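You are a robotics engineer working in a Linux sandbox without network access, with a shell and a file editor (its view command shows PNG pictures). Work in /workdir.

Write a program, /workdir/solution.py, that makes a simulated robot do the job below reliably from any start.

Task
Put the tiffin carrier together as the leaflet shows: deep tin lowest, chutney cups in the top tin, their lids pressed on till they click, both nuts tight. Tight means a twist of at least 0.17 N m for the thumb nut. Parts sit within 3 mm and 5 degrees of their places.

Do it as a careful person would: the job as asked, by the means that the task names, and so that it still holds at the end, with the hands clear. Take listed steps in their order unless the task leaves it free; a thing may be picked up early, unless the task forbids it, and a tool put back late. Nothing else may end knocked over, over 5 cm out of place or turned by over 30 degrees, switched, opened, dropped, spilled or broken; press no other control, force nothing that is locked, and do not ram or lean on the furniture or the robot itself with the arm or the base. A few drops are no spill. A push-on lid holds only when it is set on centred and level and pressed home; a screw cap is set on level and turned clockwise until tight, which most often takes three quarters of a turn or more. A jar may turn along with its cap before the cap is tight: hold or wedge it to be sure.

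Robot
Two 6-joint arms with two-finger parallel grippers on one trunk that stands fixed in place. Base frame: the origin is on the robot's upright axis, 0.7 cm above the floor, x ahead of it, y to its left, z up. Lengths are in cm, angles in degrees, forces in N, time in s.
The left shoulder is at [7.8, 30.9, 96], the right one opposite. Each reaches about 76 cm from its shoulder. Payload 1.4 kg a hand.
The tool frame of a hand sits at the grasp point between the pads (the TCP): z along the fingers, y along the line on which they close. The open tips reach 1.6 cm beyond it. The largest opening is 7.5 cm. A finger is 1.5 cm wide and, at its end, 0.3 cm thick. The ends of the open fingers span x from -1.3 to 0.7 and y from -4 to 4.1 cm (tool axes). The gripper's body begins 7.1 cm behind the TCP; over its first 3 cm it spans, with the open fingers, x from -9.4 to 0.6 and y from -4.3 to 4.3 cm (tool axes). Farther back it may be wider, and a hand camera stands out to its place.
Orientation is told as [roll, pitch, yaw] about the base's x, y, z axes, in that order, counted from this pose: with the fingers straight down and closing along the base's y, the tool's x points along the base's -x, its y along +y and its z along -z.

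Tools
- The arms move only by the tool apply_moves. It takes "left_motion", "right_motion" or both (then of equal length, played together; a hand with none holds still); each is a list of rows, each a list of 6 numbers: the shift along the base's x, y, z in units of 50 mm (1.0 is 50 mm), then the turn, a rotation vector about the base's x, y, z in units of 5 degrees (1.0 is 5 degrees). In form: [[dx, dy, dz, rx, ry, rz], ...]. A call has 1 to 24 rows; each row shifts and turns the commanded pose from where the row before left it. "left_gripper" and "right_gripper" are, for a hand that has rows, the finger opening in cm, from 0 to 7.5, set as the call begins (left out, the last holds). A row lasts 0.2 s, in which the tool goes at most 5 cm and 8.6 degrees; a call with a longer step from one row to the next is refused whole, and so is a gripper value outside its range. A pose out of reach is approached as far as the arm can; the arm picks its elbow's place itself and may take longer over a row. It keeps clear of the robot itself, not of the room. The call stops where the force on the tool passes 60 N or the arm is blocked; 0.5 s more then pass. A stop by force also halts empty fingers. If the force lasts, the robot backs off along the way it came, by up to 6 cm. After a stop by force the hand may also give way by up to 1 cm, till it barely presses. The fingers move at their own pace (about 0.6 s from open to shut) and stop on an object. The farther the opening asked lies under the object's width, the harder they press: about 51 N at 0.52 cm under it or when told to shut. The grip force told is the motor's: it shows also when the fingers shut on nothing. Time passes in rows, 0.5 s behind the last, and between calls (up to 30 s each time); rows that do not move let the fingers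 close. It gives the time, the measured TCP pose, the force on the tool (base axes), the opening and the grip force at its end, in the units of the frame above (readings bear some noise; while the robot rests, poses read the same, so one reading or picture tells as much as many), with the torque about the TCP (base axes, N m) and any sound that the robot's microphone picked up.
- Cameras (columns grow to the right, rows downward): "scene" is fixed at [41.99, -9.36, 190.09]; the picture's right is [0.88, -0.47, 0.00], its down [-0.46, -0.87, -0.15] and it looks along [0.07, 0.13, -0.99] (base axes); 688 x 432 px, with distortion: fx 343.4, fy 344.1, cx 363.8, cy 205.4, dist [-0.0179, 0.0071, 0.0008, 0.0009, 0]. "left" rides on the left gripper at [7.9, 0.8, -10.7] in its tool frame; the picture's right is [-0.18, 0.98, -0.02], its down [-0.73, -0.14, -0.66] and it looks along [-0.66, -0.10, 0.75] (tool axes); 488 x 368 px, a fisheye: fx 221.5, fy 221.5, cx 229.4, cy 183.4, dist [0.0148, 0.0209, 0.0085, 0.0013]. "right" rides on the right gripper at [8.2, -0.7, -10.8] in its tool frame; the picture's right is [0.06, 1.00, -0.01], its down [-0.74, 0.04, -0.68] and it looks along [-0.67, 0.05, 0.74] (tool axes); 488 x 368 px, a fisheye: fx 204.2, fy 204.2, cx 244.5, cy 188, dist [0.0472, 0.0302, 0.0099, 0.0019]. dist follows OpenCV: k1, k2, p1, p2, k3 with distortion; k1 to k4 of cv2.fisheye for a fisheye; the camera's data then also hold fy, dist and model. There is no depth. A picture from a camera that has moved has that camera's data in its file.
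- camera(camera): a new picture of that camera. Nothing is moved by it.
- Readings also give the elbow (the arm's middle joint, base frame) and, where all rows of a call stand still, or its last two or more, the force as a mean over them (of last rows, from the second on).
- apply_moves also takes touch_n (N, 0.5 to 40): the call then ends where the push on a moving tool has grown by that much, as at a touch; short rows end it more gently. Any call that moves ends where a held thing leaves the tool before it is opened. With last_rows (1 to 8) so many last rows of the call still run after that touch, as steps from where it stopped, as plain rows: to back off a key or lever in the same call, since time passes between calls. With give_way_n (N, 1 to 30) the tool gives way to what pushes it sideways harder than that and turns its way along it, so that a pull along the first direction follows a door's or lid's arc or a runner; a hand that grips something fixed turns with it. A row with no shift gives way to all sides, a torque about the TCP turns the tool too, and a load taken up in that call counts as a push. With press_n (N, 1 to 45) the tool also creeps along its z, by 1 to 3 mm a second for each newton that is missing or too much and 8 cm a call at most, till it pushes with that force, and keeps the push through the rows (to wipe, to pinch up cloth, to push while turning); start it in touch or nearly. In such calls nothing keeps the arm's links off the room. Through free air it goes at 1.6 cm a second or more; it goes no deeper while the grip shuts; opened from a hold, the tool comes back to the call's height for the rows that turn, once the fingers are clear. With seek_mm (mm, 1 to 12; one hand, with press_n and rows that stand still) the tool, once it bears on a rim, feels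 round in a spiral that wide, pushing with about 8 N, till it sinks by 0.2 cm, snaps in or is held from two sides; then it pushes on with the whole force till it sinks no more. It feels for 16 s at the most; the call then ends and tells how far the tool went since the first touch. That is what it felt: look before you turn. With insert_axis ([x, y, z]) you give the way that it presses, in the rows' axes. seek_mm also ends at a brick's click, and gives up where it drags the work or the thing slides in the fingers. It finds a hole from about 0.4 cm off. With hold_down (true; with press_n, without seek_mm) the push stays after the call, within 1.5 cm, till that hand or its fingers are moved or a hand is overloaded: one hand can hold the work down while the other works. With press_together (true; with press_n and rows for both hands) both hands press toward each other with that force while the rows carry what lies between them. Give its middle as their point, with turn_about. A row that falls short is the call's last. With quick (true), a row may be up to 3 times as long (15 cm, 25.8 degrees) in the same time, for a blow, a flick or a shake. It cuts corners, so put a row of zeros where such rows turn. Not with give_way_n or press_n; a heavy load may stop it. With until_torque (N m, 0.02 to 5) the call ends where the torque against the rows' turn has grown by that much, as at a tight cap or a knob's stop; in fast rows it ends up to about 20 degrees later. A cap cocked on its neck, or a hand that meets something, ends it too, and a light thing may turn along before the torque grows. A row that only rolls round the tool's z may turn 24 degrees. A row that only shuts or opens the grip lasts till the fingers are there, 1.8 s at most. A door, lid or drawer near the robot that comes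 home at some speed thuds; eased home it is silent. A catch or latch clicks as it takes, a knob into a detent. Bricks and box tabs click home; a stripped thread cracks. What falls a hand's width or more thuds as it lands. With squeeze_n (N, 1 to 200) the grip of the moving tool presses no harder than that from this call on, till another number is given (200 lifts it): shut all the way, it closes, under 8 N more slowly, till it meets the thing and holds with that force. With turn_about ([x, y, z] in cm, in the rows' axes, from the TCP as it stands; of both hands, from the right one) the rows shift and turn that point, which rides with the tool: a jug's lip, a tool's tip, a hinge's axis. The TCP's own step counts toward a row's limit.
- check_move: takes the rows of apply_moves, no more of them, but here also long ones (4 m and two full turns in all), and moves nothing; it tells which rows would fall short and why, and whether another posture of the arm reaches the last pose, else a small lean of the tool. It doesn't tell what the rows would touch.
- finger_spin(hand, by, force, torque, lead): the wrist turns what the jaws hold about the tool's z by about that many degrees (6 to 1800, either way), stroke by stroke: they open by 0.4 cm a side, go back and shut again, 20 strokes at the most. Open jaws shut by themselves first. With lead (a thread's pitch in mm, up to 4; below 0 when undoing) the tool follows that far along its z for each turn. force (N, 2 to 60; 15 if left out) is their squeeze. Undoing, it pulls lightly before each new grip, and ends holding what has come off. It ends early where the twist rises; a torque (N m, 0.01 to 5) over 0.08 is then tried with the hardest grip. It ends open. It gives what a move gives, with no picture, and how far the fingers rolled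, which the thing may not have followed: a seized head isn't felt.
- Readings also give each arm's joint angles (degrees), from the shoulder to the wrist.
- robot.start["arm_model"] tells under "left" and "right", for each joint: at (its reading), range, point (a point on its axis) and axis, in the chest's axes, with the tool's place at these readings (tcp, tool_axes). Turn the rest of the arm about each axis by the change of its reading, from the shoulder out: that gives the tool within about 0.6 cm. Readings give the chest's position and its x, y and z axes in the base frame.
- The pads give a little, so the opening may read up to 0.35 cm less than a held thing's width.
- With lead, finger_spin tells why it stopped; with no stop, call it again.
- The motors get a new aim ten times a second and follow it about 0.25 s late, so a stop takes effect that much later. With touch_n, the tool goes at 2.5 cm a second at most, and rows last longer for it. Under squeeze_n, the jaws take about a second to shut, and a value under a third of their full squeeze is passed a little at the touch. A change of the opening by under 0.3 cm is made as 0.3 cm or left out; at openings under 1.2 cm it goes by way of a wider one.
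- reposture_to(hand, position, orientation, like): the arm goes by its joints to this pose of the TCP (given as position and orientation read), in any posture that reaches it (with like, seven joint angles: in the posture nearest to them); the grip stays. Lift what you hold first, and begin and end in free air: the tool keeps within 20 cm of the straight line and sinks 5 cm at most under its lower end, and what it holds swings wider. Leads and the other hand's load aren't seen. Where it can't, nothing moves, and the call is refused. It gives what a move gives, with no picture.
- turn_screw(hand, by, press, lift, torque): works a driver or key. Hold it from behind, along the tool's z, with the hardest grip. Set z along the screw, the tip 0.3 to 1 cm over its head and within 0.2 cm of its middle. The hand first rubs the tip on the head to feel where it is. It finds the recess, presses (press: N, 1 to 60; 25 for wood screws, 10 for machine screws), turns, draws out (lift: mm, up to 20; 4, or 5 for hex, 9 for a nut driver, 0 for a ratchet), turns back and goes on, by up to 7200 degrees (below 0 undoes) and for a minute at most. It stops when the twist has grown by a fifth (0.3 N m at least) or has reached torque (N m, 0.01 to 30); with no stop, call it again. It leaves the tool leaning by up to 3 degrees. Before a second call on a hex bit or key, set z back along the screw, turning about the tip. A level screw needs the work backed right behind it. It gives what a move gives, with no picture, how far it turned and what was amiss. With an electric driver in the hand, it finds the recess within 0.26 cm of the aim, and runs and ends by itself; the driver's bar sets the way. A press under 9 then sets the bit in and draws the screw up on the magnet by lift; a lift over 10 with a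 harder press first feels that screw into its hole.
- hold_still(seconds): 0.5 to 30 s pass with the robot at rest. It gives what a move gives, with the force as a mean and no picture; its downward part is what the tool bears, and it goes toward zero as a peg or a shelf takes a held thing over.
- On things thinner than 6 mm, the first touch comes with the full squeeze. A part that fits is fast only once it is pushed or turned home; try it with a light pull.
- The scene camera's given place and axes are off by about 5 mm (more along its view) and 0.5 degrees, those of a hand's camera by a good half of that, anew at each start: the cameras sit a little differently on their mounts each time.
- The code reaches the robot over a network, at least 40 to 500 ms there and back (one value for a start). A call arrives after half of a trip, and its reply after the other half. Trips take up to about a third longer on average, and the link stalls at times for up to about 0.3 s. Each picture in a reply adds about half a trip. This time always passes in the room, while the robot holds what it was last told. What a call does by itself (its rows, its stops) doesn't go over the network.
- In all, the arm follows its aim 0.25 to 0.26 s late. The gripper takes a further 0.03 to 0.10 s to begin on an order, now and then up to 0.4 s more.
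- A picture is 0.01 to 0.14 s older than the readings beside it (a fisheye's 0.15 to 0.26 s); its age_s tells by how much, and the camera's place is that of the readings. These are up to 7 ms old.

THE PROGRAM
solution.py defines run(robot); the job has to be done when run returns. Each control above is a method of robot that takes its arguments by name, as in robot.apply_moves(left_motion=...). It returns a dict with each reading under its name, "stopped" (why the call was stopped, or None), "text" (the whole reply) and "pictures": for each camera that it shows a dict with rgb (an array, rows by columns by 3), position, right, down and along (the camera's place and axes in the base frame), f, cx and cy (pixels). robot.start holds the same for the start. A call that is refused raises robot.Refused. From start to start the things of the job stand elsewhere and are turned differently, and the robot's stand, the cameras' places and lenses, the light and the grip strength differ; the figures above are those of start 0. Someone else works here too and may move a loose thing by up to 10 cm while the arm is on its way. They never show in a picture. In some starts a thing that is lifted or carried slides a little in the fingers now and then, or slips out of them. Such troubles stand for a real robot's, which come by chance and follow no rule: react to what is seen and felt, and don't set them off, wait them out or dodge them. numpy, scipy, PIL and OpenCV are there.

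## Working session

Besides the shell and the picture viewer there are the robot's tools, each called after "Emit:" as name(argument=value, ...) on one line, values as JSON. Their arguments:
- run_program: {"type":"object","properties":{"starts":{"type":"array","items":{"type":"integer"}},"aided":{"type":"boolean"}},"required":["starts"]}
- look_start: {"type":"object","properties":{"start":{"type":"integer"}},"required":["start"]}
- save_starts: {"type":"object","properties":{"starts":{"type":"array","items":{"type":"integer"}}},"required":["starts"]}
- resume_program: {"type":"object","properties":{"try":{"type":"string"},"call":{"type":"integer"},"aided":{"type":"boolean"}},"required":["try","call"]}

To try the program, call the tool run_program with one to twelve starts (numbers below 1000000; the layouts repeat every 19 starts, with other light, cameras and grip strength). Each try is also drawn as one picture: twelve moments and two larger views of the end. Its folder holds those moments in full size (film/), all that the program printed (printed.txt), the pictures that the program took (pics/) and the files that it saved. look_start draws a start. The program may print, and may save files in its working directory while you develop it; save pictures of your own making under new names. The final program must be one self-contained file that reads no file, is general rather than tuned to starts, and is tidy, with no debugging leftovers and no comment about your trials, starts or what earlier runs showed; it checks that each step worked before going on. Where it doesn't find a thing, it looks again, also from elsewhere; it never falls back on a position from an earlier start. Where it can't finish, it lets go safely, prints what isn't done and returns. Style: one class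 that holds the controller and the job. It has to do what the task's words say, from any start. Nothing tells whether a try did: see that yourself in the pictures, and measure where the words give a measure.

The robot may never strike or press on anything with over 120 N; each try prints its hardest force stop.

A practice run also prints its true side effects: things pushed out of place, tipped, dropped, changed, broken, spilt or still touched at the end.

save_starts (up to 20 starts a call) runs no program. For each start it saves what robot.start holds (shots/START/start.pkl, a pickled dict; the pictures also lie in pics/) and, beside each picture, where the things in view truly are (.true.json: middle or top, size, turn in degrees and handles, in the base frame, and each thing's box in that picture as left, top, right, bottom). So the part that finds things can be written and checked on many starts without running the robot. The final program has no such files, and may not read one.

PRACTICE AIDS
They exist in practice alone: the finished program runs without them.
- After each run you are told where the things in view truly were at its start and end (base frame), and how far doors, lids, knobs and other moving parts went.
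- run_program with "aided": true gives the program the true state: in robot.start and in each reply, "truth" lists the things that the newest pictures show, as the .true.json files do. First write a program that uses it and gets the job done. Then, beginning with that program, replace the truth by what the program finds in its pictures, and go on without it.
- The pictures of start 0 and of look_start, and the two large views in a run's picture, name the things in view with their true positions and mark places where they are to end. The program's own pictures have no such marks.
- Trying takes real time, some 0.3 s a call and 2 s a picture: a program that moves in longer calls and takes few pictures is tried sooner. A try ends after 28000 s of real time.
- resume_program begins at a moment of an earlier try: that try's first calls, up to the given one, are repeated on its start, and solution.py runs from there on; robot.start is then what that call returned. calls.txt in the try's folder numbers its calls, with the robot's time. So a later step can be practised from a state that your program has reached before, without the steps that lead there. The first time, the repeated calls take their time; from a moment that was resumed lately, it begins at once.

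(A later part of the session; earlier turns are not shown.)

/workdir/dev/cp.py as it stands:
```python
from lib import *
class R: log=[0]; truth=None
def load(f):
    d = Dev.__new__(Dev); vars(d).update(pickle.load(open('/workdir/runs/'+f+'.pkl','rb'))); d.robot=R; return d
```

```bash
cd /workdir; cat src/d_estimate.py
```

```text
def spreads(across, up, lean, yaw):
    """Standard deviations of a twist, from cm and degrees."""
    return np.array([across, across, up, lean * DEG, lean * DEG, yaw * DEG])


DRIFT = spreads(0.05, 0.05, 0.12, 0.1)
# How far a part may have moved since it was last seen, from little to much.
SLID = [spreads(0.03, 0, 0, 0.2), spreads(0.3, 0, 0, 2.5), spreads(1.2, 0, 0, 8)]
PLAY = spreads(0.06, 0.04, 0.2, 0.4)  # of the parts on the carrier
STIRRED = [spreads(0.03, 0.03, 0.3, 0.2), spreads(0.2, 0.2, 2, 2), spreads(0.6, 0.6, 7, 6)]
TUMBLED = STIRRED + [spreads(0.6, 0.6, 16, 10)]
# Until it is known what a picture shows, no single fit is trusted more than this.
ROUGH = np.diag(np.r_[spreads(0.2, 0.3, 2.5, 2), 0.02] ** 2)

WORK_LEVEL = 74.0  # where the search for the table top begins
BOARD = 0.8  # thickness of the boards on the table
REACH = 76.0
HANDY = np.array([43.0, -5.0, 0.0])  # where the carrier is best worked on
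# Where the left hand looks at the table from: x, y, azimuth and tilt. The right hand mirrors it.
OUTLOOKS = ((35, 42, 20, 5), (50, 44, 15, 20), (56, 26, -5, 20), (49, 6, -25, 15), (38, 12, -15, 5))
CELL = 0.25
GRID = np.stack(np.meshgrid(np.arange(18, 86, CELL), np.arange(-68, 72, CELL), 0, indexing='ij'), -1)[:, :, 0]


def on_grid(layer, points):
    return lookup(layer, ((points - GRID[0, 0]) / CELL)[..., 1::-1])


def likeness(flat, edges, yaws):
    """For each cell of a picture laid flat, how well level edges fit around it, at the best of the yaws."""
    along_y, along_x = (cv2.Sobel(flat, cv2.CV_32F, *order) / 8 for order in ((1, 0), (0, 1)))
    field = np.sum((along_x + 1j * along_y) ** 2, -1) / (np.sum(along_x ** 2 + along_y ** 2, -1) + 80)
    half, scores = int(norm(edges.points[:, :2]).max() / CELL) + 3, []
    for yaw in yaws:
        rotation, kernel = turn(UP * yaw * DEG), np.zeros((2 * half + 1, 2 * half + 1), np.complex64)
        cells = np.rint(edges.points @ rotation.T / CELL).astype(int) + half
        np.add.at(kernel, (cells[:, 0], cells[:, 1]), -(edges.tangents @ rotation.T @ [1, 1j, 0]) ** 2 / len(cells))
        scores.append(sum(cv2.filter2D(part(field).astype(np.float32), -1, part(kernel)) for part in (np.real, np.imag)))
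    return np.max(scores, 0)


class Trouble(Exception):
    """A step went wrong."""


class TiffinAssembler:
    """The robot's controller, its knowledge of the table, and the job."""

    def __init__(self, robot):
        self.robot = robot
        self.mean, self.covariance = np.zeros(0), np.zeros((0, 0))
        self.size = self.unknowns([0.03])
        self.scene_error = self.unknowns(spreads(0.5, 0.8, 0.5, 0.5))
        self.left, self.right = self.arms = [self.make_arm(name, robot.start) for name in ('left', 'right')]
        self.kit = [Record(key=key, kind=kind, parent=None, local=np.eye(4), ids=self.unknowns(np.zeros(6)),
                           seat=None, askew=False, fast=False, turned=0.0) for key, kind in enumerate(KIT)]
        self.parts = []  # those of the kit whose place is known
        self.frame = self.kit[0]
        self.rested = True
        self.clicks = 0
        self.table = WORK_LEVEL
        self.wood = np.zeros(GRID.shape[:2])  # 1 on a board, -1 on the bare table
        self.inland = np.full(GRID.shape[:2], 9.0)  # how far each cell is from the table's edge

    def make_arm(self, name, start):
        model, chest = start['arm_model'][name], np.array(start['chest position'])
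        turning = [0, 1, 3, 4, 5, 6]
        arm = Record(name=name, kind='arm', turning=turning, load=None, opening=start[name + '_width'],
                     at=np.array(model['at'])[turning], limits=np.array(model['range'])[turning],
                     points=np.array(model['point'])[turning] + chest, axes=unit(np.array(model['axis'])[turning]),
                     tool_at=pose(model['tcp'] + chest, Rotation.from_matrix(np.transpose(model['tool_axes'])).as_matrix()),
                     joint_error=self.unknowns(ERROR_SPREADS), foot_error=self.unknowns(spreads(0.9, 0.4, 0.5, 0.5)),
                     tool_error=self.unknowns(spreads(0.1, 0.1, 0.25, 0.25)), drift=self.unknowns(DRIFT),
                     mount_error=self.unknowns(spreads(0.2, 0.25, 0.3, 0.3)))
        measure_links(arm)
        arm.angles = arm.at
        self.read_arm(arm, start)
        arm.aim, arm.astray, arm.way_back = arm.reading, False, None
        arm.mount = inverse(arm.reading) @ open_view(start['pictures'][name]).given
        arm.surfaces = {}
        return arm

    def other(self, arm):
        return self.right if arm is self.left else self.left

    # ------------------------------------------------------------ the estimate

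    def unknowns(self, deviations):
        known = len(self.mean)
        ids = known + np.arange(len(deviations))
        self.mean = np.pad(self.mean, (0, len(ids)))
        self.covariance = np.pad(self.covariance, (0, len(ids)))
        self.covariance[ids, ids] = np.square(deviations)
        return ids

    @property
    def scale(self):
        return 1 + self.mean[self.size[0]]

    def true_tool(self, arm, angles, reading):
        """Where the tool truly is at these readings, and how its twist depends on the unknowns."""
        nominal, points, axes = forward(arm, angles)
        terms = error_terms(angles, nominal, points, axes)
        bent = forward(arm, angles + terms @ self.mean[arm.joint_error])[0]
        foot = pose(arm.shoulder)
        tool = (foot @ nudge(self.mean[arm.foot_error]) @ inverse(foot) @ bent @ inverse(nominal) @ reading
                @ nudge(self.mean[arm.tool_error] + self.mean[arm.drift]))
        slope = np.zeros((6, len(self.mean)))
        slope[:, arm.joint_error] = np.vstack([np.cross(points, axes).T, axes.T]) @ terms * DEG
        slope[:, arm.foot_error] = adjoint(foot)
        slope[:, arm.tool_error] = slope[:, arm.drift] = adjoint(tool)
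        return tool, slope

    def locate(self, thing):
        """The pose of an arm's tool or of a part, and how its twist depends on the unknowns."""
        if thing is None:
            return np.eye(4), np.zeros((6, len(self.mean)))
        if thing.kind == 'arm':
            return self.true_tool(thing, thing.angles, thing.reading)
        frame, slope = self.locate(thing.parent)
        frame = frame @ thing.local
        slope[:, thing.ids] = adjoint(frame)
        return frame, slope

    def where(self, thing):
        if thing is None or thing.kind == 'arm':
            return self.locate(thing)[0]
        return self.where(thing.parent) @ thing.local

    def locate_camera(self, view):
        if view.arm is None:
            frame, slope, ids = view.given, np.zeros((6, len(self.mean))), self.scene_error
        else:
            frame, slope = self.true_tool(view.arm, view.angles, view.reading)
            frame, ids = frame @ view.arm.mount, view.arm.mount_error
        frame = frame @ nudge(self.mean[ids])
        slope[:, ids] = adjoint(frame)
        return frame, slope

    def doubt(self, part, against=None):
        """The covariance of a part's twist, in its own axes, against another thing."""
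        frame, slope = self.locate(part)
        slope = adjoint(inverse(frame)) @ (slope - self.locate(against)[1])
        return slope @ self.covariance @ slope.T

    def family(self, part):
        """A part and all that rides on it."""
        return [each for each in self.kit if each is part or each.parent is part]

    def forget(self, part):
        self.parts = [each for each in self.parts if each not in self.family(part)]
        self.attach(part, None)

    def put(self, part, parent, local, deviations):
        """Forgets what was known of a part's pose and starts from this one."""
        part.parent, part.local = parent, local
        self.covariance[part.ids] = 0
        self.covariance[:, part.ids] = 0
        self.loosen(part, deviations)

    def loosen(self, part, deviations, pivot=np.eye(4)):
        """Allows for a part having moved, by a twist about a pivot that is given in its own axes."""
        ways = adjoint(pivot) * deviations
        self.covariance[np.ix_(part.ids, part.ids)] += ways @ ways.T

    def attach(self, part, parent):
        """From now on the part rides with this parent."""
        (frame, slope), (holder, holder_slope) = self.locate(part), self.locate(parent)
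        change = np.eye(len(self.mean))
        change[part.ids] = adjoint(inverse(frame)) @ (slope - holder_slope)
        self.covariance = change @ self.covariance @ change.T
        part.parent, part.local = parent, inverse(holder) @ frame

    def snapshot(self):
        return self.mean.copy(), self.covariance.copy(), [part.local for part in self.kit]

    def restore(self, snapshot):
        self.mean, self.covariance = snapshot[0].copy(), snapshot[1].copy()
        for part, local in zip(self.kit, snapshot[2]):
            part.local = local

    def absorb(self, slope, noise, information, evidence):
        """Takes in evidence on the quantities slope @ unknowns + noise."""
        link = self.covariance @ slope.T
        gain = link @ np.linalg.inv(np.eye(len(slope)) + information @ (slope @ link + noise))
        self.mean = self.mean + gain @ evidence
        covariance = self.covariance - gain @ information @ link.T
        self.covariance = (covariance + covariance.T) / 2
        for part in self.parts:
            part.local = part.local @ nudge(self.mean[part.ids])
            self.mean[part.ids] = 0

    def assume(self, part, against, wanted, deviations):
        """Takes in that a part has this pose against another thing, within the deviations."""
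        (frame, slope), (holder, holder_slope) = self.locate(part), self.locate(against)
        off = inverse(frame) @ holder @ wanted
        information = np.diag(1 / np.square(deviations))
        self.absorb(adjoint(inverse(frame)) @ (slope - holder_slope), 0, information,
                    information @ np.r_[off[:3, 3], turn_vector(off[:3, :3])])

    # ------------------------------------------------------------ looking

    def take_picture(self, arm=None):
        """A picture from an arm's camera or from the scene camera, with the robot's own depth in it."""
        if not self.rested:
            self.send(self.left, [], rest=1)
        name = arm.name if arm else 'scene'
        view = open_view(self.robot.camera(camera=name)['pictures'][name])
        view.arm = arm
        if arm:
            arm.reading = view.given @ inverse(arm.mount)
            view.angles, view.reading = arm.angles, arm.reading
        self.mask_robot(view)
        return view

    def mask_robot(self, view):
        to_camera = inverse(self.locate_camera(view)[0])
        view.depth = np.full(view.lit.shape, np.inf)
        for arm in self.arms:
            blocks = [carry(self.where(arm), block_surface(block, 2.0)) for block in hand_blocks(arm.width, arm.mount)]
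            if arm is view.arm:
                blocks = blocks[:-2]
            else:
                joints = forward(arm, arm.angles)[1]
                corners = 4.2 * np.array(list(itertools.product((1, -1), repeat=3)))
                blocks += [np.vstack([joints[a] + corners, joints[b] + corners]) for a, b in ((1, 2), (2, 3), (3, 4))]
            for block in blocks:
                points, mask = carry(to_camera, block), np.zeros(view.lit.shape, np.uint8)
                cover(view, mask, points)
                mask = cv2.dilate(mask, np.ones((5, 5))) > 0
                view.depth[mask] = np.minimum(view.depth[mask], norm(points).min())

    def fit_fingers(self, view):
        """Finds how the camera sits on the hand."""
        (tool, slope), (camera, camera_slope) = self.locate(view.arm), self.locate_camera(view)
        frame = inverse(camera) @ tool
        slope = np.vstack([adjoint(inverse(tool)) @ (slope - camera_slope), np.zeros(len(self.mean))])
        edges = bundle(finger_outline(view.arm.width, inverse(frame)[:3, 3]))
        noise = np.diag(np.r_[spreads(0.04, 0.04, 0.1, 0.1), 0] ** 2)
        view.clear = view.lit
        found = fit(view, frame, 1.0, lambda _: edges, slope @ self.covariance @ slope.T + noise)
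        if found.share > 0.45:
            self.absorb(slope, noise, found.information, found.evidence)

    def visible_edges(self, view, part, change=np.zeros(6)):
        """The edges of a part that nothing hides in a picture, after a change of its pose."""
        camera, place = self.locate_camera(view)[0], self.where(part) @ nudge(change)
        frame = inverse(camera) @ place
        eye = inverse(frame)[:3, 3] / self.scale
        view.clear = view.lit & (view.depth > norm(frame[:3, 3]) + 2)
        edges = bundle(outline(part.kind, eye, np.clip(3 * norm(eye) / view.focal[0], 0.15, 0.6)))
        edges = subset(edges, lookup(view.clear, project(view, carry(frame, self.scale * edges.points))))
        # The edges of a cup's ring and of its lid are easily taken for its own.
        ringed = part.kind == 'cup' and part.parent is self.frame
        points, keep = carry(place, self.scale * edges.points), edges.points[:, 2] >= 0.6 * ringed
        for other in self.parts:
            to_other = inverse(self.where(other))
            eye = carry(to_other, camera[:3, 3])
            if norm(eye) < norm(frame[:3, 3]) + 20:
                tubes = SOLIDS[other.kind] + (ringed and other.kind == 'cup lid') * np.array([0, 0, 0, 0.4, -0.3, 0])
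                keep &= ~hidden(carry(to_other, points) / self.scale, eye / self.scale, tubes)
        return subset(edges, keep)

    def match(self, view, part):
        """Fits a part's outline in a picture, without changing the estimate."""
        (frame, slope), (camera, camera_slope) = self.locate(part), self.locate_camera(view)
        slope = np.vstack([adjoint(inverse(frame)) @ (slope - camera_slope), np.eye(len(self.mean))[self.size]])
        frame = inverse(camera) @ frame
        distance, yaw = norm(frame[:3, 3]), 0.05
        if part.kind in LUGGED:  # from low down, a lug tells its place poorly
            yaw = 0.25 * distance / max(1.5, inverse(frame)[2, 3] - MARKS[part.kind][0, 2])
        noise = np.diag(np.r_[spreads(0.001 * distance, 0.001 * distance, 0.1, yaw), 0.003] ** 2)
        found = fit(view, frame, self.scale, partial(self.visible_edges, view, part), slope @ self.covariance @ slope.T + noise)
        if found:
            found.slope, found.noise = slope, noise
        return found

    def seek(self, part, views, slack):
        """Moves a part, within the slack, to where its outline meets the most edges in all the pictures at once."""
        ways = np.diag(slack)
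        if part.parent in self.arms:  # it mostly slides along the pads, or swings about the line between them
            ways = np.hstack([adjoint(inverse(part.local) @ pose(UP)) * slack * [1, 0.2, 1, 0.2, 1, 0.3], ways[:, 5:] / 2])
        for share in (1.0, 0.1):
            outlines = []
            for view in views:
                edges, frame = self.visible_edges(view, part), inverse(self.locate_camera(view)[0]) @ self.where(part)
                if len(edges.points) > 12:
                    outlines.append(probes(view, *trace(view, frame, self.scale, edges), edges, 80))
            if outlines:
                part.local = part.local @ nudge(search(outlines, np.pad(share * ways @ ways.T, (0, 1))))

    def find_lugs(self, part, views):
        """Turns a round part about its axis if its lugs show much better elsewhere."""
        yaws = np.arange(-95, 85).reshape(-1, 10)
        hits, counts = np.zeros(yaws.shape), np.full(yaws.shape, 30)
        for view, row in itertools.product(views, range(len(yaws))):
            changes = np.outer(yaws[row], spreads(0, 0, 0, 1))
            edges = self.visible_edges(view, part, changes[5])
            edges = subset(edges, edges.ends)
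            if len(edges.points) > 5:
                frame = inverse(self.locate_camera(view)[0]) @ self.where(part) @ nudge(changes[5])
                hits[row] += edge_hits(probes(view, *trace(view, frame, self.scale, edges), edges, 200), changes - changes[5])
                counts[row] += len(edges.points)
        scores = hits / counts
        if scores.max() > max(0.03, scores[abs(yaws) < 3].max()) + 0.06:
            part.local = part.local @ level([0, 0, 0], yaws.flat[scores.argmax()])
            self.loosen(part, spreads(0.05, 0.05, 0.3, 2))
            self.study(views, [part])

    def study(self, views, parts, distrust=0):
        """Improves the estimate by the parts' outlines. Tells what share of them the pictures bore out,
        and how much of them there was to be seen."""
        borne, weight = 0.0, 10.0
        for view in views:
            eye = self.locate_camera(view)[0][:3, 3]
            for part in sorted(parts, key=lambda part: norm(self.where(part)[:3, 3] - eye) / RADIUS[part.kind]):
                found = self.match(view, part)
                if found:
                    if found.weight > 15 and found.share > 0.32 and found.surprise < 30:
                        self.absorb(found.slope, found.noise + distrust, found.information, found.evidence)
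                    borne += found.weight * found.share / (1 + (found.surprise / 35) ** 2)
                    weight += found.weight
        return borne / weight, weight - 10

    def follow(self, part, views, slacks):
        """Finds a part that may have moved, with all that rides on it. The least of the slacks that explains
        the pictures counts. Returns whether it was found, or None if it is out of sight."""
        before = best = self.snapshot()
        best_share, best_rank = 0.0, None
        for rank, slack in enumerate(slacks):
            self.restore(before)
            if rank > 1:
                self.seek(part, views, slack)
            self.loosen(part, slacks[min(rank, 1)])
            share, weight = self.study(views, self.family(part))
            if weight < 20 and rank == 0:
                return None
            if share > max(0.26, 1.03 * best_share + 5 / (weight + 1)):
                best, best_share, best_rank = self.snapshot(), share, rank
            if best_share > (0.64 if rank else 0.72) or rank == 1 and best_rank == 0 and best_share > 0.5:
                break
        self.restore(best)
        if best_share and part.kind in LUGGED:
            self.find_lugs(part, views)
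        return best_share > 0

    def look(self, arms, but=None):
        """Pictures from the arms' cameras, tied in by the parts that lie on the table."""
        views = [self.take_picture(arm) for arm in arms]
        self.study(views, [part for part in self.parts if part.parent is None and part not in (self.frame, but)])
        return views
```

```bash
cd /workdir; cat src/g_survey.py src/f_grasp.py; sed -n 100,191p src/a_math.py; cat dev/ed.py
```

```text
    # ------------------------------------------------------------ finding the parts

    def mask_parts(self, view):
        """Marks where a picture shows neither the robot nor a part that is known."""
        to_camera, covered = inverse(self.locate_camera(view)[0]), np.zeros(view.lit.shape, np.uint8)
        for part in self.parts:
            frame = to_camera @ self.where(part)
            for piece in SKINS[part.kind]:
                cover(view, covered, carry(frame, self.scale * piece))
        view.bare = view.lit & np.isinf(view.depth) & (cv2.dilate(covered, np.ones((5, 5))) == 0)

    def lay_flat(self, view, z):
        """A picture laid onto a level plane, and for each cell how sharply and surely it shows there."""
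        camera, slope = self.locate_camera(view)
        points = carry(inverse(camera), GRID + z * UP).astype(np.float32)
        pixels = project(view, points)
        sure = view.arm is None
        if view.arm and self.parts:
            frame, frame_slope = self.locate(self.parts[0])
            slope = adjoint(inverse(frame))[:2] @ (slope - frame_slope)
            sure = 1 / (1 + np.trace(slope @ self.covariance @ slope.T) / 0.6 ** 2) ** 2
        seen = lookup(view.bare, pixels) & (points[..., 2] > 0)
        return sample(view.smooth, pixels), sure * seen * (view.focal[0] / norm(points)) ** 2

    def map_ground(self, views):
        """Tells the boards from the bare table by their redder colour, and finds the table's front edge."""
        offsets = (GRID - self.where(self.frame)[:3, 3]) * [1, 1, 0]
        middle, sums = norm((offsets - [4, 0, 0]) * [2, 1, 0]) < 38, 0
        for view in views:
            self.mask_parts(view)
            flat, weight = self.lay_flat(view, self.table + BOARD / 2)
            red = (flat[..., 0] - flat[..., 1]) / (flat[..., 0] + flat[..., 1] + 20)
            if np.count_nonzero(weight[middle]) > 0.3 * middle.sum():
                low, high = np.percentile(red[middle & (weight > 0)], [20, 93])
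                sums = sums + np.dstack([weight * np.clip(4 * (red - low) / (high - low + 0.01) - 2, -1, 1), weight])
        sums = sums + 0.02 * cv2.GaussianBlur(sums, (0, 0), 10)
        self.wood = sums[..., 0] / (sums[..., 1] + 1e-4)
        bare = (cv2.dilate(self.wood, np.ones((3, 3))) < -0.5) & (norm(offsets) < 45)
        patches = cv2.connectedComponents(bare.astype(np.uint8))[1]
        ways = heading(np.arange(-30, 30, 0.5))
        edges = np.percentile(offsets[patches == np.bincount(patches[bare]).argmax()][::5] @ ways.T, 0.3, axis=0)
        self.inland = offsets @ ways[edges.argmax()] - edges.max()

    def hints(self, part, views, count=8):
        """Places where the pictures hint at a part, the likeliest first."""
        shown = max((each for each in self.family(part) if each is part or each.kind in TINS + ('tiffin lid',)),
                    key=lambda each: self.where(each)[2, 3])
        edges, votes, weights, places = bundle(hallmark(shown.kind)), 0, 5, []
        edges.points *= self.scale
        height = edges.points[0, 2] + (shown is not part) * shown.local[2, 3]
        for view in views:
            self.mask_parts(view)
            flat, weight = self.lay_flat(view, self.table + BOARD / 2 + height)
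            score = likeness(flat, edges, range(0, 180, 12) if part.kind == 'handle' else [0])
            if part.kind == 'handle':  # its bar is dark
                light = flat.sum(-1) + 1
                score = score * (1.1 - cv2.GaussianBlur(light, (0, 0), 1.5) / cv2.blur(light, (25, 25)))
            votes, weights = votes + weight * cv2.dilate(score, np.ones((3, 3))), weights + weight
        score = cv2.GaussianBlur(votes / weights, (0, 0), 1) * (self.inland > -1)
        score *= np.min([norm((GRID - arm.foot)[..., :2]) for arm in self.arms], 0) < REACH
        for _ in range(count):
            place = GRID[np.unravel_index(score.argmax(), score.shape)]
            places.append(place + (self.table + BOARD / 2) * UP)
            score[norm(GRID - place) < 2 + RADIUS[part.kind] / 2] = 0
        return places

    def by_sharpness(self, views, place):
        """The pictures that show a place most sharply, and the other ones."""
        def sharpness(view):
            points = carry(inverse(self.locate_camera(view)[0]), place + 3 * heading(np.arange(0, 360, 45)))
            return np.mean(lookup(view.bare, project(view, points)) * view.focal[0] / norm(points))

        views = sorted(views, key=sharpness, reverse=True)
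        count = 2 + sum(sharpness(view) > 0.6 * sharpness(views[0]) for view in views[2:4])
        return views[:count], views[count:]

    def colour(self, part, points, views):
        """The shares of red, green and blue at these points of a part."""
        colours = [np.ones(3)]
        for view in views:
            frame = inverse(self.locate_camera(view)[0]) @ self.where(part)
            pixels = project(view, carry(frame, self.scale * points))
            seen = lookup(view.bare, pixels) & ~hidden(points, inverse(frame)[:3, 3] / self.scale, SOLIDS[part.kind])
            colours += list(lookup(view.smooth, pixels[seen]) + 8)
        return np.mean(colours / np.sum(colours, 1)[:, None], 0)

    def seats_greenness(self, tin, views):
        """How much greener a tin is where the rings for the cups should be than right across from there."""
        rings = np.vstack([arc(seat + SEAT.top * UP, (SEAT.inner + SEAT.outer) / 2, 0.3)[0] for seat in seat_places()])
        return (self.colour(tin, rings, views) - self.colour(tin, rings * [-1, -1, 1], views))[1]

    def oddness(self, part, views):
        """How much a part's place and colour speak against it: lids are orange, cups steel and nuts brass."""
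        lowest = carry(self.where(part), self.scale * np.vstack(SKINS[part.kind]))[:, 2].min()
        leeway = 0.7 if self.frame in self.parts and part is not self.frame else 2.5
        red, green, blue = self.colour(part, arc(HEIGHT[part.kind] * UP, 0.6 * RADIUS[part.kind], 0.3)[0], views)
        tint = {'cup lid': red - green - 0.07, 'cup': green - red + 0.07, 'nut': 2 * green - blue - red - 0.05}.get(part.kind, 0)
        if part.kind == 'top tin':
            tint = 12 * (self.seats_greenness(part, views) - 0.008)
        taken = any(norm(gap(self.where(part), self.where(other))[:3]) < 1.5
                    for other in self.parts if other.parent is None and other is not part)
        afloat, toppled = abs(lowest - self.table - BOARD / 2) - leeway, slant(self.where(part)) - 53
        return taken + 2 * max(0, -tint) + 0.4 * max(0, afloat) + 0.02 * max(0, toppled)

    def try_at(self, part, place, views):
        """Fits a part at a place, however it is turned or leans there, and rates the fit."""
        family, (sharp, blurred) = self.family(part), self.by_sharpness(views, place)
        if RADIUS[part.kind] > 5:
            guesses = [(level(place, yaw), spreads(1.0, 0.8, 0.15 if part is self.frame else 2, 9), 1)
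                       for yaw in range(0, 360 if len(family) > 3 else 180, 20)]
        else:
            guesses = [(level(place), spreads(0.5, 0.5, lean, 0), 1 - lean / 250) for lean in (2, 12)]
            if part.kind == 'nut':
                guesses += [(pose(place + UP, turn(40 * DEG * heading(side))) @ pose(-UP), spreads(0.5, 0.5, 12, 0), 0.9)
                            for side in range(0, 360, 45)]
        before, fits = self.snapshot(), []
        for frame, deviations, favour in guesses:
            self.put(part, None, frame, deviations)
            fits.append((favour * self.study(sharp, family, ROUGH)[0], part.local, deviations))
            self.restore(before)
        self.put(part, None, *max(fits, key=lambda each: each[0])[1:])
        if part.kind == 'top tin' and self.seats_greenness(part, sharp) < 0:
            part.local = part.local @ level([0, 0, 0], 180)
        share = self.study(sharp, family, ROUGH)[0]
        self.study(blurred, family, ROUGH)
        return share - self.oddness(part, sharp)

    def discover(self, part, views):
        """Looks in the pictures for a part whose place is not known."""
        places = self.hints(part, views)
        self.parts += self.family(part)
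        before, best, best_rating = self.snapshot(), None, 0.4
        for place in places:
            self.restore(before)
            rating = self.try_at(part, place, views)
            if rating > best_rating:
                best, best_rating = self.snapshot(), rating
            if rating > 0.62:
                break
        self.restore(best or before)
        if best is None:
            self.forget(part)
        else:
            self.table = self.where(self.frame)[2, 3] if self.frame in self.parts else self.where(part)[2, 3] - BOARD

    def discover_all(self, views):
        """Finds the frame, with the help of other large parts if need be, and then the rest."""
        for part in 2 * self.kit[:3]:
            if self.frame not in self.parts and part not in self.parts and part.parent is None:
                self.discover(part, views)
        if self.frame in self.parts:
            if not self.wood.any():
                self.map_ground(views)
            for part in self.kit:
                if part not in self.parts:
                    self.discover(part, views)
            self.study(views, self.parts)

    def overlook(self, arm, x, y, azimuth, tilt, height=24):
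        tools = [self.within_reach(arm, hand_pose([x, y, self.table + height + rise], azimuth, tilt)) for rise in (0, 2, 4, 6)]
        obstacles = self.obstacles()
        self.travel(arm, max(tools, key=lambda tool: -1 if tool is None else self.clearance(carry(tool, self.body(arm)), obstacles)))
        return self.take_picture(arm)

    def survey(self):
        """Looks over the whole table, from above and from several places of each hand, until every part is found."""
        before, known = self.snapshot(), self.parts
        for aside, height in ((0, 24), (5, 22), (-5, 22)):
            self.clear_hands()
            views = [self.take_picture()]
            for arm in self.arms:
                side = -arm.mirror
                views += [self.overlook(arm, x + aside, side * (y + aside), side * azimuth, tilt, height)
                          for x, y, azimuth, tilt in OUTLOOKS]
                self.park(arm)
            self.restore(before)
            self.parts = list(known)
            for view in views[1:]:
                self.fit_fingers(view)
            for part in known:
                if part.parent is None and not self.follow(part, views, SLID if part is self.frame else STIRRED[:2]):
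                    self.forget(part)
            self.discover_all(views)
            for part in self.kit:
                if part not in self.parts and part.seat is not None and self.frame in self.parts:
                    self.put(part, self.frame, part.seat, STIRRED[1])  # it is not on the table, so look on the carrier
                    self.parts.append(part)
            if len(self.parts) == len(self.kit):
                self.map_ground(views)
                return
        raise Trouble('not found: ' + ', '.join(part.kind for part in self.kit if part not in self.parts))

    def find_again(self, part, arm):
        """Looks for a part around the place where it was, and then everywhere."""
        place = self.where(part)[:3, 3]
        radial = bearing(place - arm.foot)
        self.set_fingers(arm, 7.5)
        views = [self.overlook(arm, *(place - 7 * heading(radial + 3 * aside))[:2], radial + aside, 20) for aside in (-20, 20)]
        self.park(arm)
        views.append(self.take_picture())
        self.forget(part)
        self.study(views, self.parts)
        self.discover_all(views)
        if part not in self.parts:
            self.survey()
    # ------------------------------------------------------------ grasping

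    def grasps(self, kind):
        """The ways to hold a part: the tool's pose in the part's axes, and the opening to come with."""
        scale, top = self.scale, self.scale * HEIGHT[kind]

        def grasp(tip, azimuth, tilt, opening, lean=0.0):
            return Record(tool=tip_pose(tip, azimuth, tilt, lean), opening=opening, cost=(tilt / 40) ** 2 + (lean / 30) ** 2)

        if kind in TINS:
            return [grasp(5.72 * scale * heading(around) + (top - 1.9) * UP + (tilt / 36 - 0.7) * heading(around + side),
                          around + side, tilt, 2.0)
                    for around in range(0, 360, 10) if abs(wrapped(around, 180)) > 25
                    for side in (90, -90) for tilt in TILTS]
        if kind == 'frame':
            return [grasp(SPAN * scale * heading(around) + (top - 3.2) * UP + 0.3 * heading(around + side), around + side, tilt, 2.5)
                    for around in (0, 180) for side in (60, 75, 90, 105, 120, -60, -75, -90, -105, -120) for tilt in TILTS[3:7]]
        if kind == 'handle':
            # The bar is square: it is held by two faces or by two edges, and turns in the fingers otherwise.
            return [grasp((HANDLE.bar_level * scale - math.cos(lean * DEG)) * UP + math.sin(lean * DEG) * heading(azimuth + 90),
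                          azimuth, tilt, 4.0, lean)
                    for azimuth in (0, 180) for tilt in (-15,) + TILTS[:-1] for lean in (-41, 0, 41)]
        depth, opening = {'tiffin lid': (1.3, 4.0), 'cup': (0.8, 5.4), 'cup lid': (0.58, 5.4), 'nut': (0.9, 4.0)}[kind]
        return [grasp((top - depth) * UP, azimuth, tilt, opening) for azimuth in range(0, 360, 15) for tilt in TILTS]

    def ease(self, arm, tool, opening, obstacles, rise, caution=1.0):
        """What it costs to bring the hand to a pose from `rise` above it; infinite if it cannot be done."""
        spare = min(self.spare(arm, tool), self.spare(arm, shifted(tool, rise * UP)))
        if spare < 4 * caution:
            return math.inf
        points = carry(tool, self.surface(arm, opening))
        room = self.clearance(points, obstacles, 1.5)
        low = points[points[:, 2] < self.table + BOARD]
        scrape = np.max(self.ground(low) - low[:, 2], initial=0)
        return math.inf if room < 0.25 * caution else 4 / spare + 0.8 / room + 5 * max(0.0, scrape - 0.2)

    def choose_grasp(self, part, place, goals, rise):
        """The best arm, grasp and goal to take a part from a place straight to one of the goals, or None."""
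        obstacles, best = self.obstacles([part]), None
        for arm in self.arms:
            known = {}

            def ease(tool, opening, rise):
                key = (rise, *np.round(tool[:3].ravel(), 2))
                if key not in known:
                    known[key] = self.ease(arm, tool, opening, obstacles, rise)
                return known[key]

            for grasp in sorted(self.grasps(part.kind), key=lambda grasp: grasp.cost):
                if best and grasp.cost + 1.1 > best.cost:
                    break
                cost = grasp.cost + ease(place @ grasp.tool, grasp.opening, 5)
                for goal in goals if cost < math.inf else ():
                    total = cost + ease(goal @ grasp.tool, self.scale * GRIPS[part.kind][0] + RELEASE, rise)
                    if total < (best.cost if best else math.inf):
                        best = Record(part=part, arm=arm, grasp=grasp, goal=goal, cost=total)
        return best

    return (angle + period / 2) % period - period / 2


def slant(frame):
    return math.degrees(math.acos(min(1.0, max(-1.0, frame[2, 2]))))


def hand_pose(place, azimuth, tilt, lean=0.0):
    """A hand that faces the azimuth, its fingers tilted forward and leaning to the left."""
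    return pose(place, turn(UP * azimuth * DEG) @ turn([lean * DEG, 0, 0])
                @ turn([0, -tilt * DEG, 0]) @ FINGERS_DOWN)


def tip_pose(tip, azimuth, tilt, lean=0.0):
    """A hand with its fingertips at a point. A tilted finger reaches deepest with its near corner."""
    return hand_pose(tip, azimuth, tilt, lean) @ pose([-min(FINGER_BACK, 0.1 + tilt / 45), 0, -FINGERTIP[2]])


def way_out(tool):
    """The steepest way up along the pads' faces, as the shift for 1 cm of height."""
    way = UP - tool[2, 1] * tool[:3, 1]
    return way / way[2]


# ---------------------------------------------------------------- arm kinematics

def forward(arm, angles):
    """The tool's pose at these joint angles, and a point and a direction of each joint's axis."""
    frame, points, axes = np.eye(4), [], []
    for point, axis, angle in zip(arm.points, arm.axes, angles - arm.at):
        point, axis = carry(frame, point), frame[:3, :3] @ axis
        rotation = turn(axis * angle * DEG)
        frame = pose(point - rotation @ point, rotation) @ frame
        points.append(point)
        axes.append(axis)
    return frame @ arm.tool_at, np.array(points), np.array(axes)


def measure_links(arm):
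    """Reads the link lengths off the arm's model, in a posture that lays them all in one plane."""
    tool, points, axes = forward(arm, np.array([0.0, 0, 90, 90, 90, 0]))
    forearm = points[3] - points[2]
    arm.foot, arm.shoulder, arm.mirror = points[0], points[1], np.sign(axes[0, 2])
    arm.upper, arm.lower = norm(points[2] - points[1]), norm(forearm)
    arm.crook = math.atan2(forearm[2], forearm[0])
    arm.drop = points[3, 2] - points[4, 2]
    arm.wrist = carry(inverse(tool), [points[5, 0], points[5, 1], points[4, 2]])


def joint_angles(arm, tool):
    """The joint angles for a tool pose, and how many degrees the elbow is from stretching out."""
    wrist = carry(tool, arm.wrist)
    swing = bearing(wrist - arm.foot)
    local = turn(UP * -swing * DEG) @ tool[:3, :3]
    pitch = math.atan2(local[0, 2], local[2, 2]) % (2 * math.pi)
    yaw = math.asin(min(1.0, max(-1.0, local[1, 2])))
    out = norm((wrist - arm.foot)[:2]) - (arm.shoulder - arm.foot)[0] - arm.drop * math.sin(pitch)
    rise = wrist[2] - arm.shoulder[2] - arm.drop * math.cos(pitch)
    cosine = (out ** 2 + rise ** 2 - arm.upper ** 2 - arm.lower ** 2) / (2 * arm.upper * arm.lower)
    bend = math.acos(min(1.0, max(-1.0, cosine)))
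    lift = math.atan2(out, rise) - math.atan2(arm.lower * math.sin(bend), arm.upper + arm.lower * math.cos(bend))
    hinge = np.array([math.cos(pitch), 0, -math.sin(pitch)])
    roll = math.atan2(-hinge @ local[:, 1], hinge @ local[:, 0])
    elbow = bend + arm.crook
    angles = np.array([swing * DEG * arm.mirror, lift, elbow, pitch - lift - elbow,
                       math.pi / 2 - yaw * arm.mirror, roll * arm.mirror]) / DEG
    return angles, bend / DEG - 18 - 500 * max(0.0, cosine - 1)


def lead(arm, angles, force, point):
    """How far the command has to lead the soft arm for it to exert this force at a point."""
    tool, points, axes = forward(arm, angles)
    torques = np.sum(np.cross(point - points, force) * axes, 1) / 100
    return gap(tool, forward(arm, angles + torques / STIFFNESS / DEG)[0])


def strain(step):
    """A lead of the command, as a share of the most that is asked of an arm."""
    return max(norm(step[:3]) / 21.5, norm(step[3:]) / DEG / 37)


def error_terms(angles, tool, points, axes):
    """What each joint's error may consist of: an offset, a wave over its turn, and sag."""
    weight = np.cross((tool[:3, 3] + points[5]) / 2 - points, -UP) / 50
    return np.hstack([np.diag(term) for term in (np.ones(6), np.sin(angles * DEG), np.cos(angles * DEG),
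                                                 np.sum(weight * axes, 1))])


STIFFNESS = np.array([80, 80, 80, 10, 10, 10])  # of the joints, in N m a radian
ERROR_SPREADS = [0.1, 0.2, 0.2, 2.5, 0.8, 2.0] + 2 * [0.15, 0.2, 0.15, 0.2, 0.7, 0.2] + [0, 0.4, 0.4, 1.6, 1.0, 0]


def sub(path, old, new, count=1):
    path='/workdir/'+(path if '/' in path else 'src/'+path+'.py'); s=open(path).read()
    assert s.count(old)>=1, (path, old)
    open(path,'w').write(s.replace(old,new) if count==0 else s.replace(old,new,count))
def between(path, a, b, new):
    path='/workdir/'+(path if '/' in path else 'src/'+path+'.py'); s=open(path).read(); i=s.index(a); j=s.index(b,i+1) if b else len(s)
    open(path,'w').write(s[:i]+new+s[j:])
```

```bash
cd /workdir/dev; cat t62.py t61.py t65.py; for r in ../runs/032_*; do echo $r; grep -E "STEP 1[4-8]|  stroke " $r/out.txt | awk '/STEP/{if(l)printf "%s ", l; printf "| S%s ", $3; l=""} /  stroke /{l=$3"+"$4}END{print l}'; done
```

```text
# true nut yaw change per felt stroke
import pickle,sys,re,glob,numpy as np
def nums(s): return [float(x) for x in re.findall(r'-?\d+\.?\d*',s)]
for f in sorted(sum([glob.glob(f'/workdir/runs/{r}*') for r in sys.argv[1:]],[])):
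    L=pickle.load(open(f+'/log.pkl','rb')); print(f)
    for l in open(f+'/out.txt'):
        m=re.match(r'\[(\d+)\] +stroke (\S+) (\d+) \[(.*)',l)
        if 'STEP 1' in l and 'nut' in l: print(l.strip()[:50])
        if not m: continue
        i=int(m[1]); tw=nums(m[4].split(']')[0])
        if np.mean(sorted(tw)[-2:])<0.2: continue
        arm=[k.split('_')[0] for k in L[i][1] if 'motion' in k][0]; p=np.array(L[i][2][arm+'_position'])
        def nut(js):
            for j in js:
                T=L[j][2].get('truth') if L[j][0]=='camera' else None
                ns=[t for t in T or [] if t['name']=='thumb nut' and np.linalg.norm(p-t['centre'])<5]; fr=[t for t in T or [] if t['name']=='tiffin frame']
                if ns and fr: return ns[0]['yaw']-fr[0]['yaw']
        a,b=nut(range(i,0,-1)),nut(range(i,len(L)))
        print('  ',m[2],'cmd',3*int(m[3]),'true',None if b is None else (a-b+90)%360-90,' '.join('%.0f'%(100*t) for t in tw))
from cp import *
import lib
for run in ('030_start65','030_start63','030_start57','030_start70','030_start68','029_start39'):
    d=load(run+'/cp_15'); self=d; print(run,d.where(d.frame)[:3,3],round(bearing(d.where(d.frame)[:3,0])),round(d.scale,3))
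    for arm in d.arms:
        nut=d.nearest('nut',d.rod(arm,0)); holder=d.other(arm); t=time.time()
        for g in (0.5,0.8,1.0):
            lib.HANDLE_GAP=g; s=TiffinAssembler.plan_stroke(d,arm,nut,[]); print('  ',g,3*len(s)-3,'t%.0f'%(180-slant(s[0])),end='')
        h=d.plan_hold(holder,[obstacle(d.nut_axes(nut)@tool,hand_tubes(NUT_OPENING,arm.mount)) for tool in s[::6]])
        keep=holder.angles,holder.reading; holder.reading=d.reading_for(holder,d.where(d.frame)@h); holder.angles=joint_angles(holder,holder.reading)[0]
        s=TiffinAssembler.plan_stroke(d,arm,nut,d.surroundings(arm)[-2:]); holder.angles,holder.reading=keep
        print(' | hold tilt %.0f z %.1f az %.0f'%(180-slant(h),h[2,3],wrapped(bearing(h[:3,2]),180)),'->',3*len(s)-3,'t%.0f'%(180-slant(s[0])),'%.1fs'%(time.time()-t))
from cp import *
import sys
from scipy.spatial import cKDTree
def pieces(d,arm):
    B=hand_blocks(arm.width,arm.mount); names=['f']*4+['body','neck','wrist','cam','stalk']; P={}
    for n,b in zip(names,B): P.setdefault(n,[]).append(carry(arm.reading,block_surface(b,1.0)))
    P={n:(np.vstack(v),0) for n,v in P.items()}
    J=forward(arm,arm.angles)[1]
    P['fore']=(np.linspace(J[2],J[3],30),4.5); P['upper']=(np.linspace(J[1],J[2],30),4.5)
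    return P
def near(d):
    A,B=pieces(d,d.left),pieces(d,d.right)
    return sorted((round(cKDTree(a).query(b)[0].min()-ra-rb,1),m,n) for m,(a,ra) in A.items() for n,(b,rb) in B.items())[:3]
if __name__=='__main__':
  for run,calls in (('032_start90',(1536,1649,1768,1930,2000,2020,2060,2290,2390,2510,2780,2920,3185,3320,3495)),('032_start81',(1446,1551,1652,1817,1919,1990,2040,2085,2225))):
    d=load(run+'/cp_14'); L=pickle.load(open(f'/workdir/runs/{run}/log.pkl','rb'))
    for i in calls:
        while L[i][0]=='camera': i+=1
        for a in d.arms: d.read_arm(a,L[i][2])
        print(i,*['%s %s-%s,'%x for x in near(d)],d.left.reading[:3,3].round(),d.left.angles.round(),d.right.angles.round())
    print(L[2020][2]['text'][-300:])
../runs/032_start77
| S14 | S15 5.97+31 | S16 4.66+7 | S17 6.22+16 | S18 
../runs/032_start78
| S14 | S15 5.50+36 | S16 5.19+15 | S17 5.80+4 | S18 
../runs/032_start79
| S14 | S15 7.01+6 | S16 4.62+32 | S17 7.06+4 | S18 
../runs/032_start80
| S14 | S15 6.52+12 | S16 4.25+25 | S17 6.62+4 | S18 
../runs/032_start81
| S14 | S15 | S16 
../runs/032_start83
| S14 | S15 6.82+2 | S16 6.26+11 | S17 6.83+4 | S18 
../runs/032_start85

../runs/032_start88
| S14 | S15 8.00+20 | S16 5.85+12 | S17 8.17+4 | S18 
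../runs/032_start90
| S14 | S15 7.50+8 | S16 6.67+10 | S17 7.57+4 | S18 
../runs/032_start91
```

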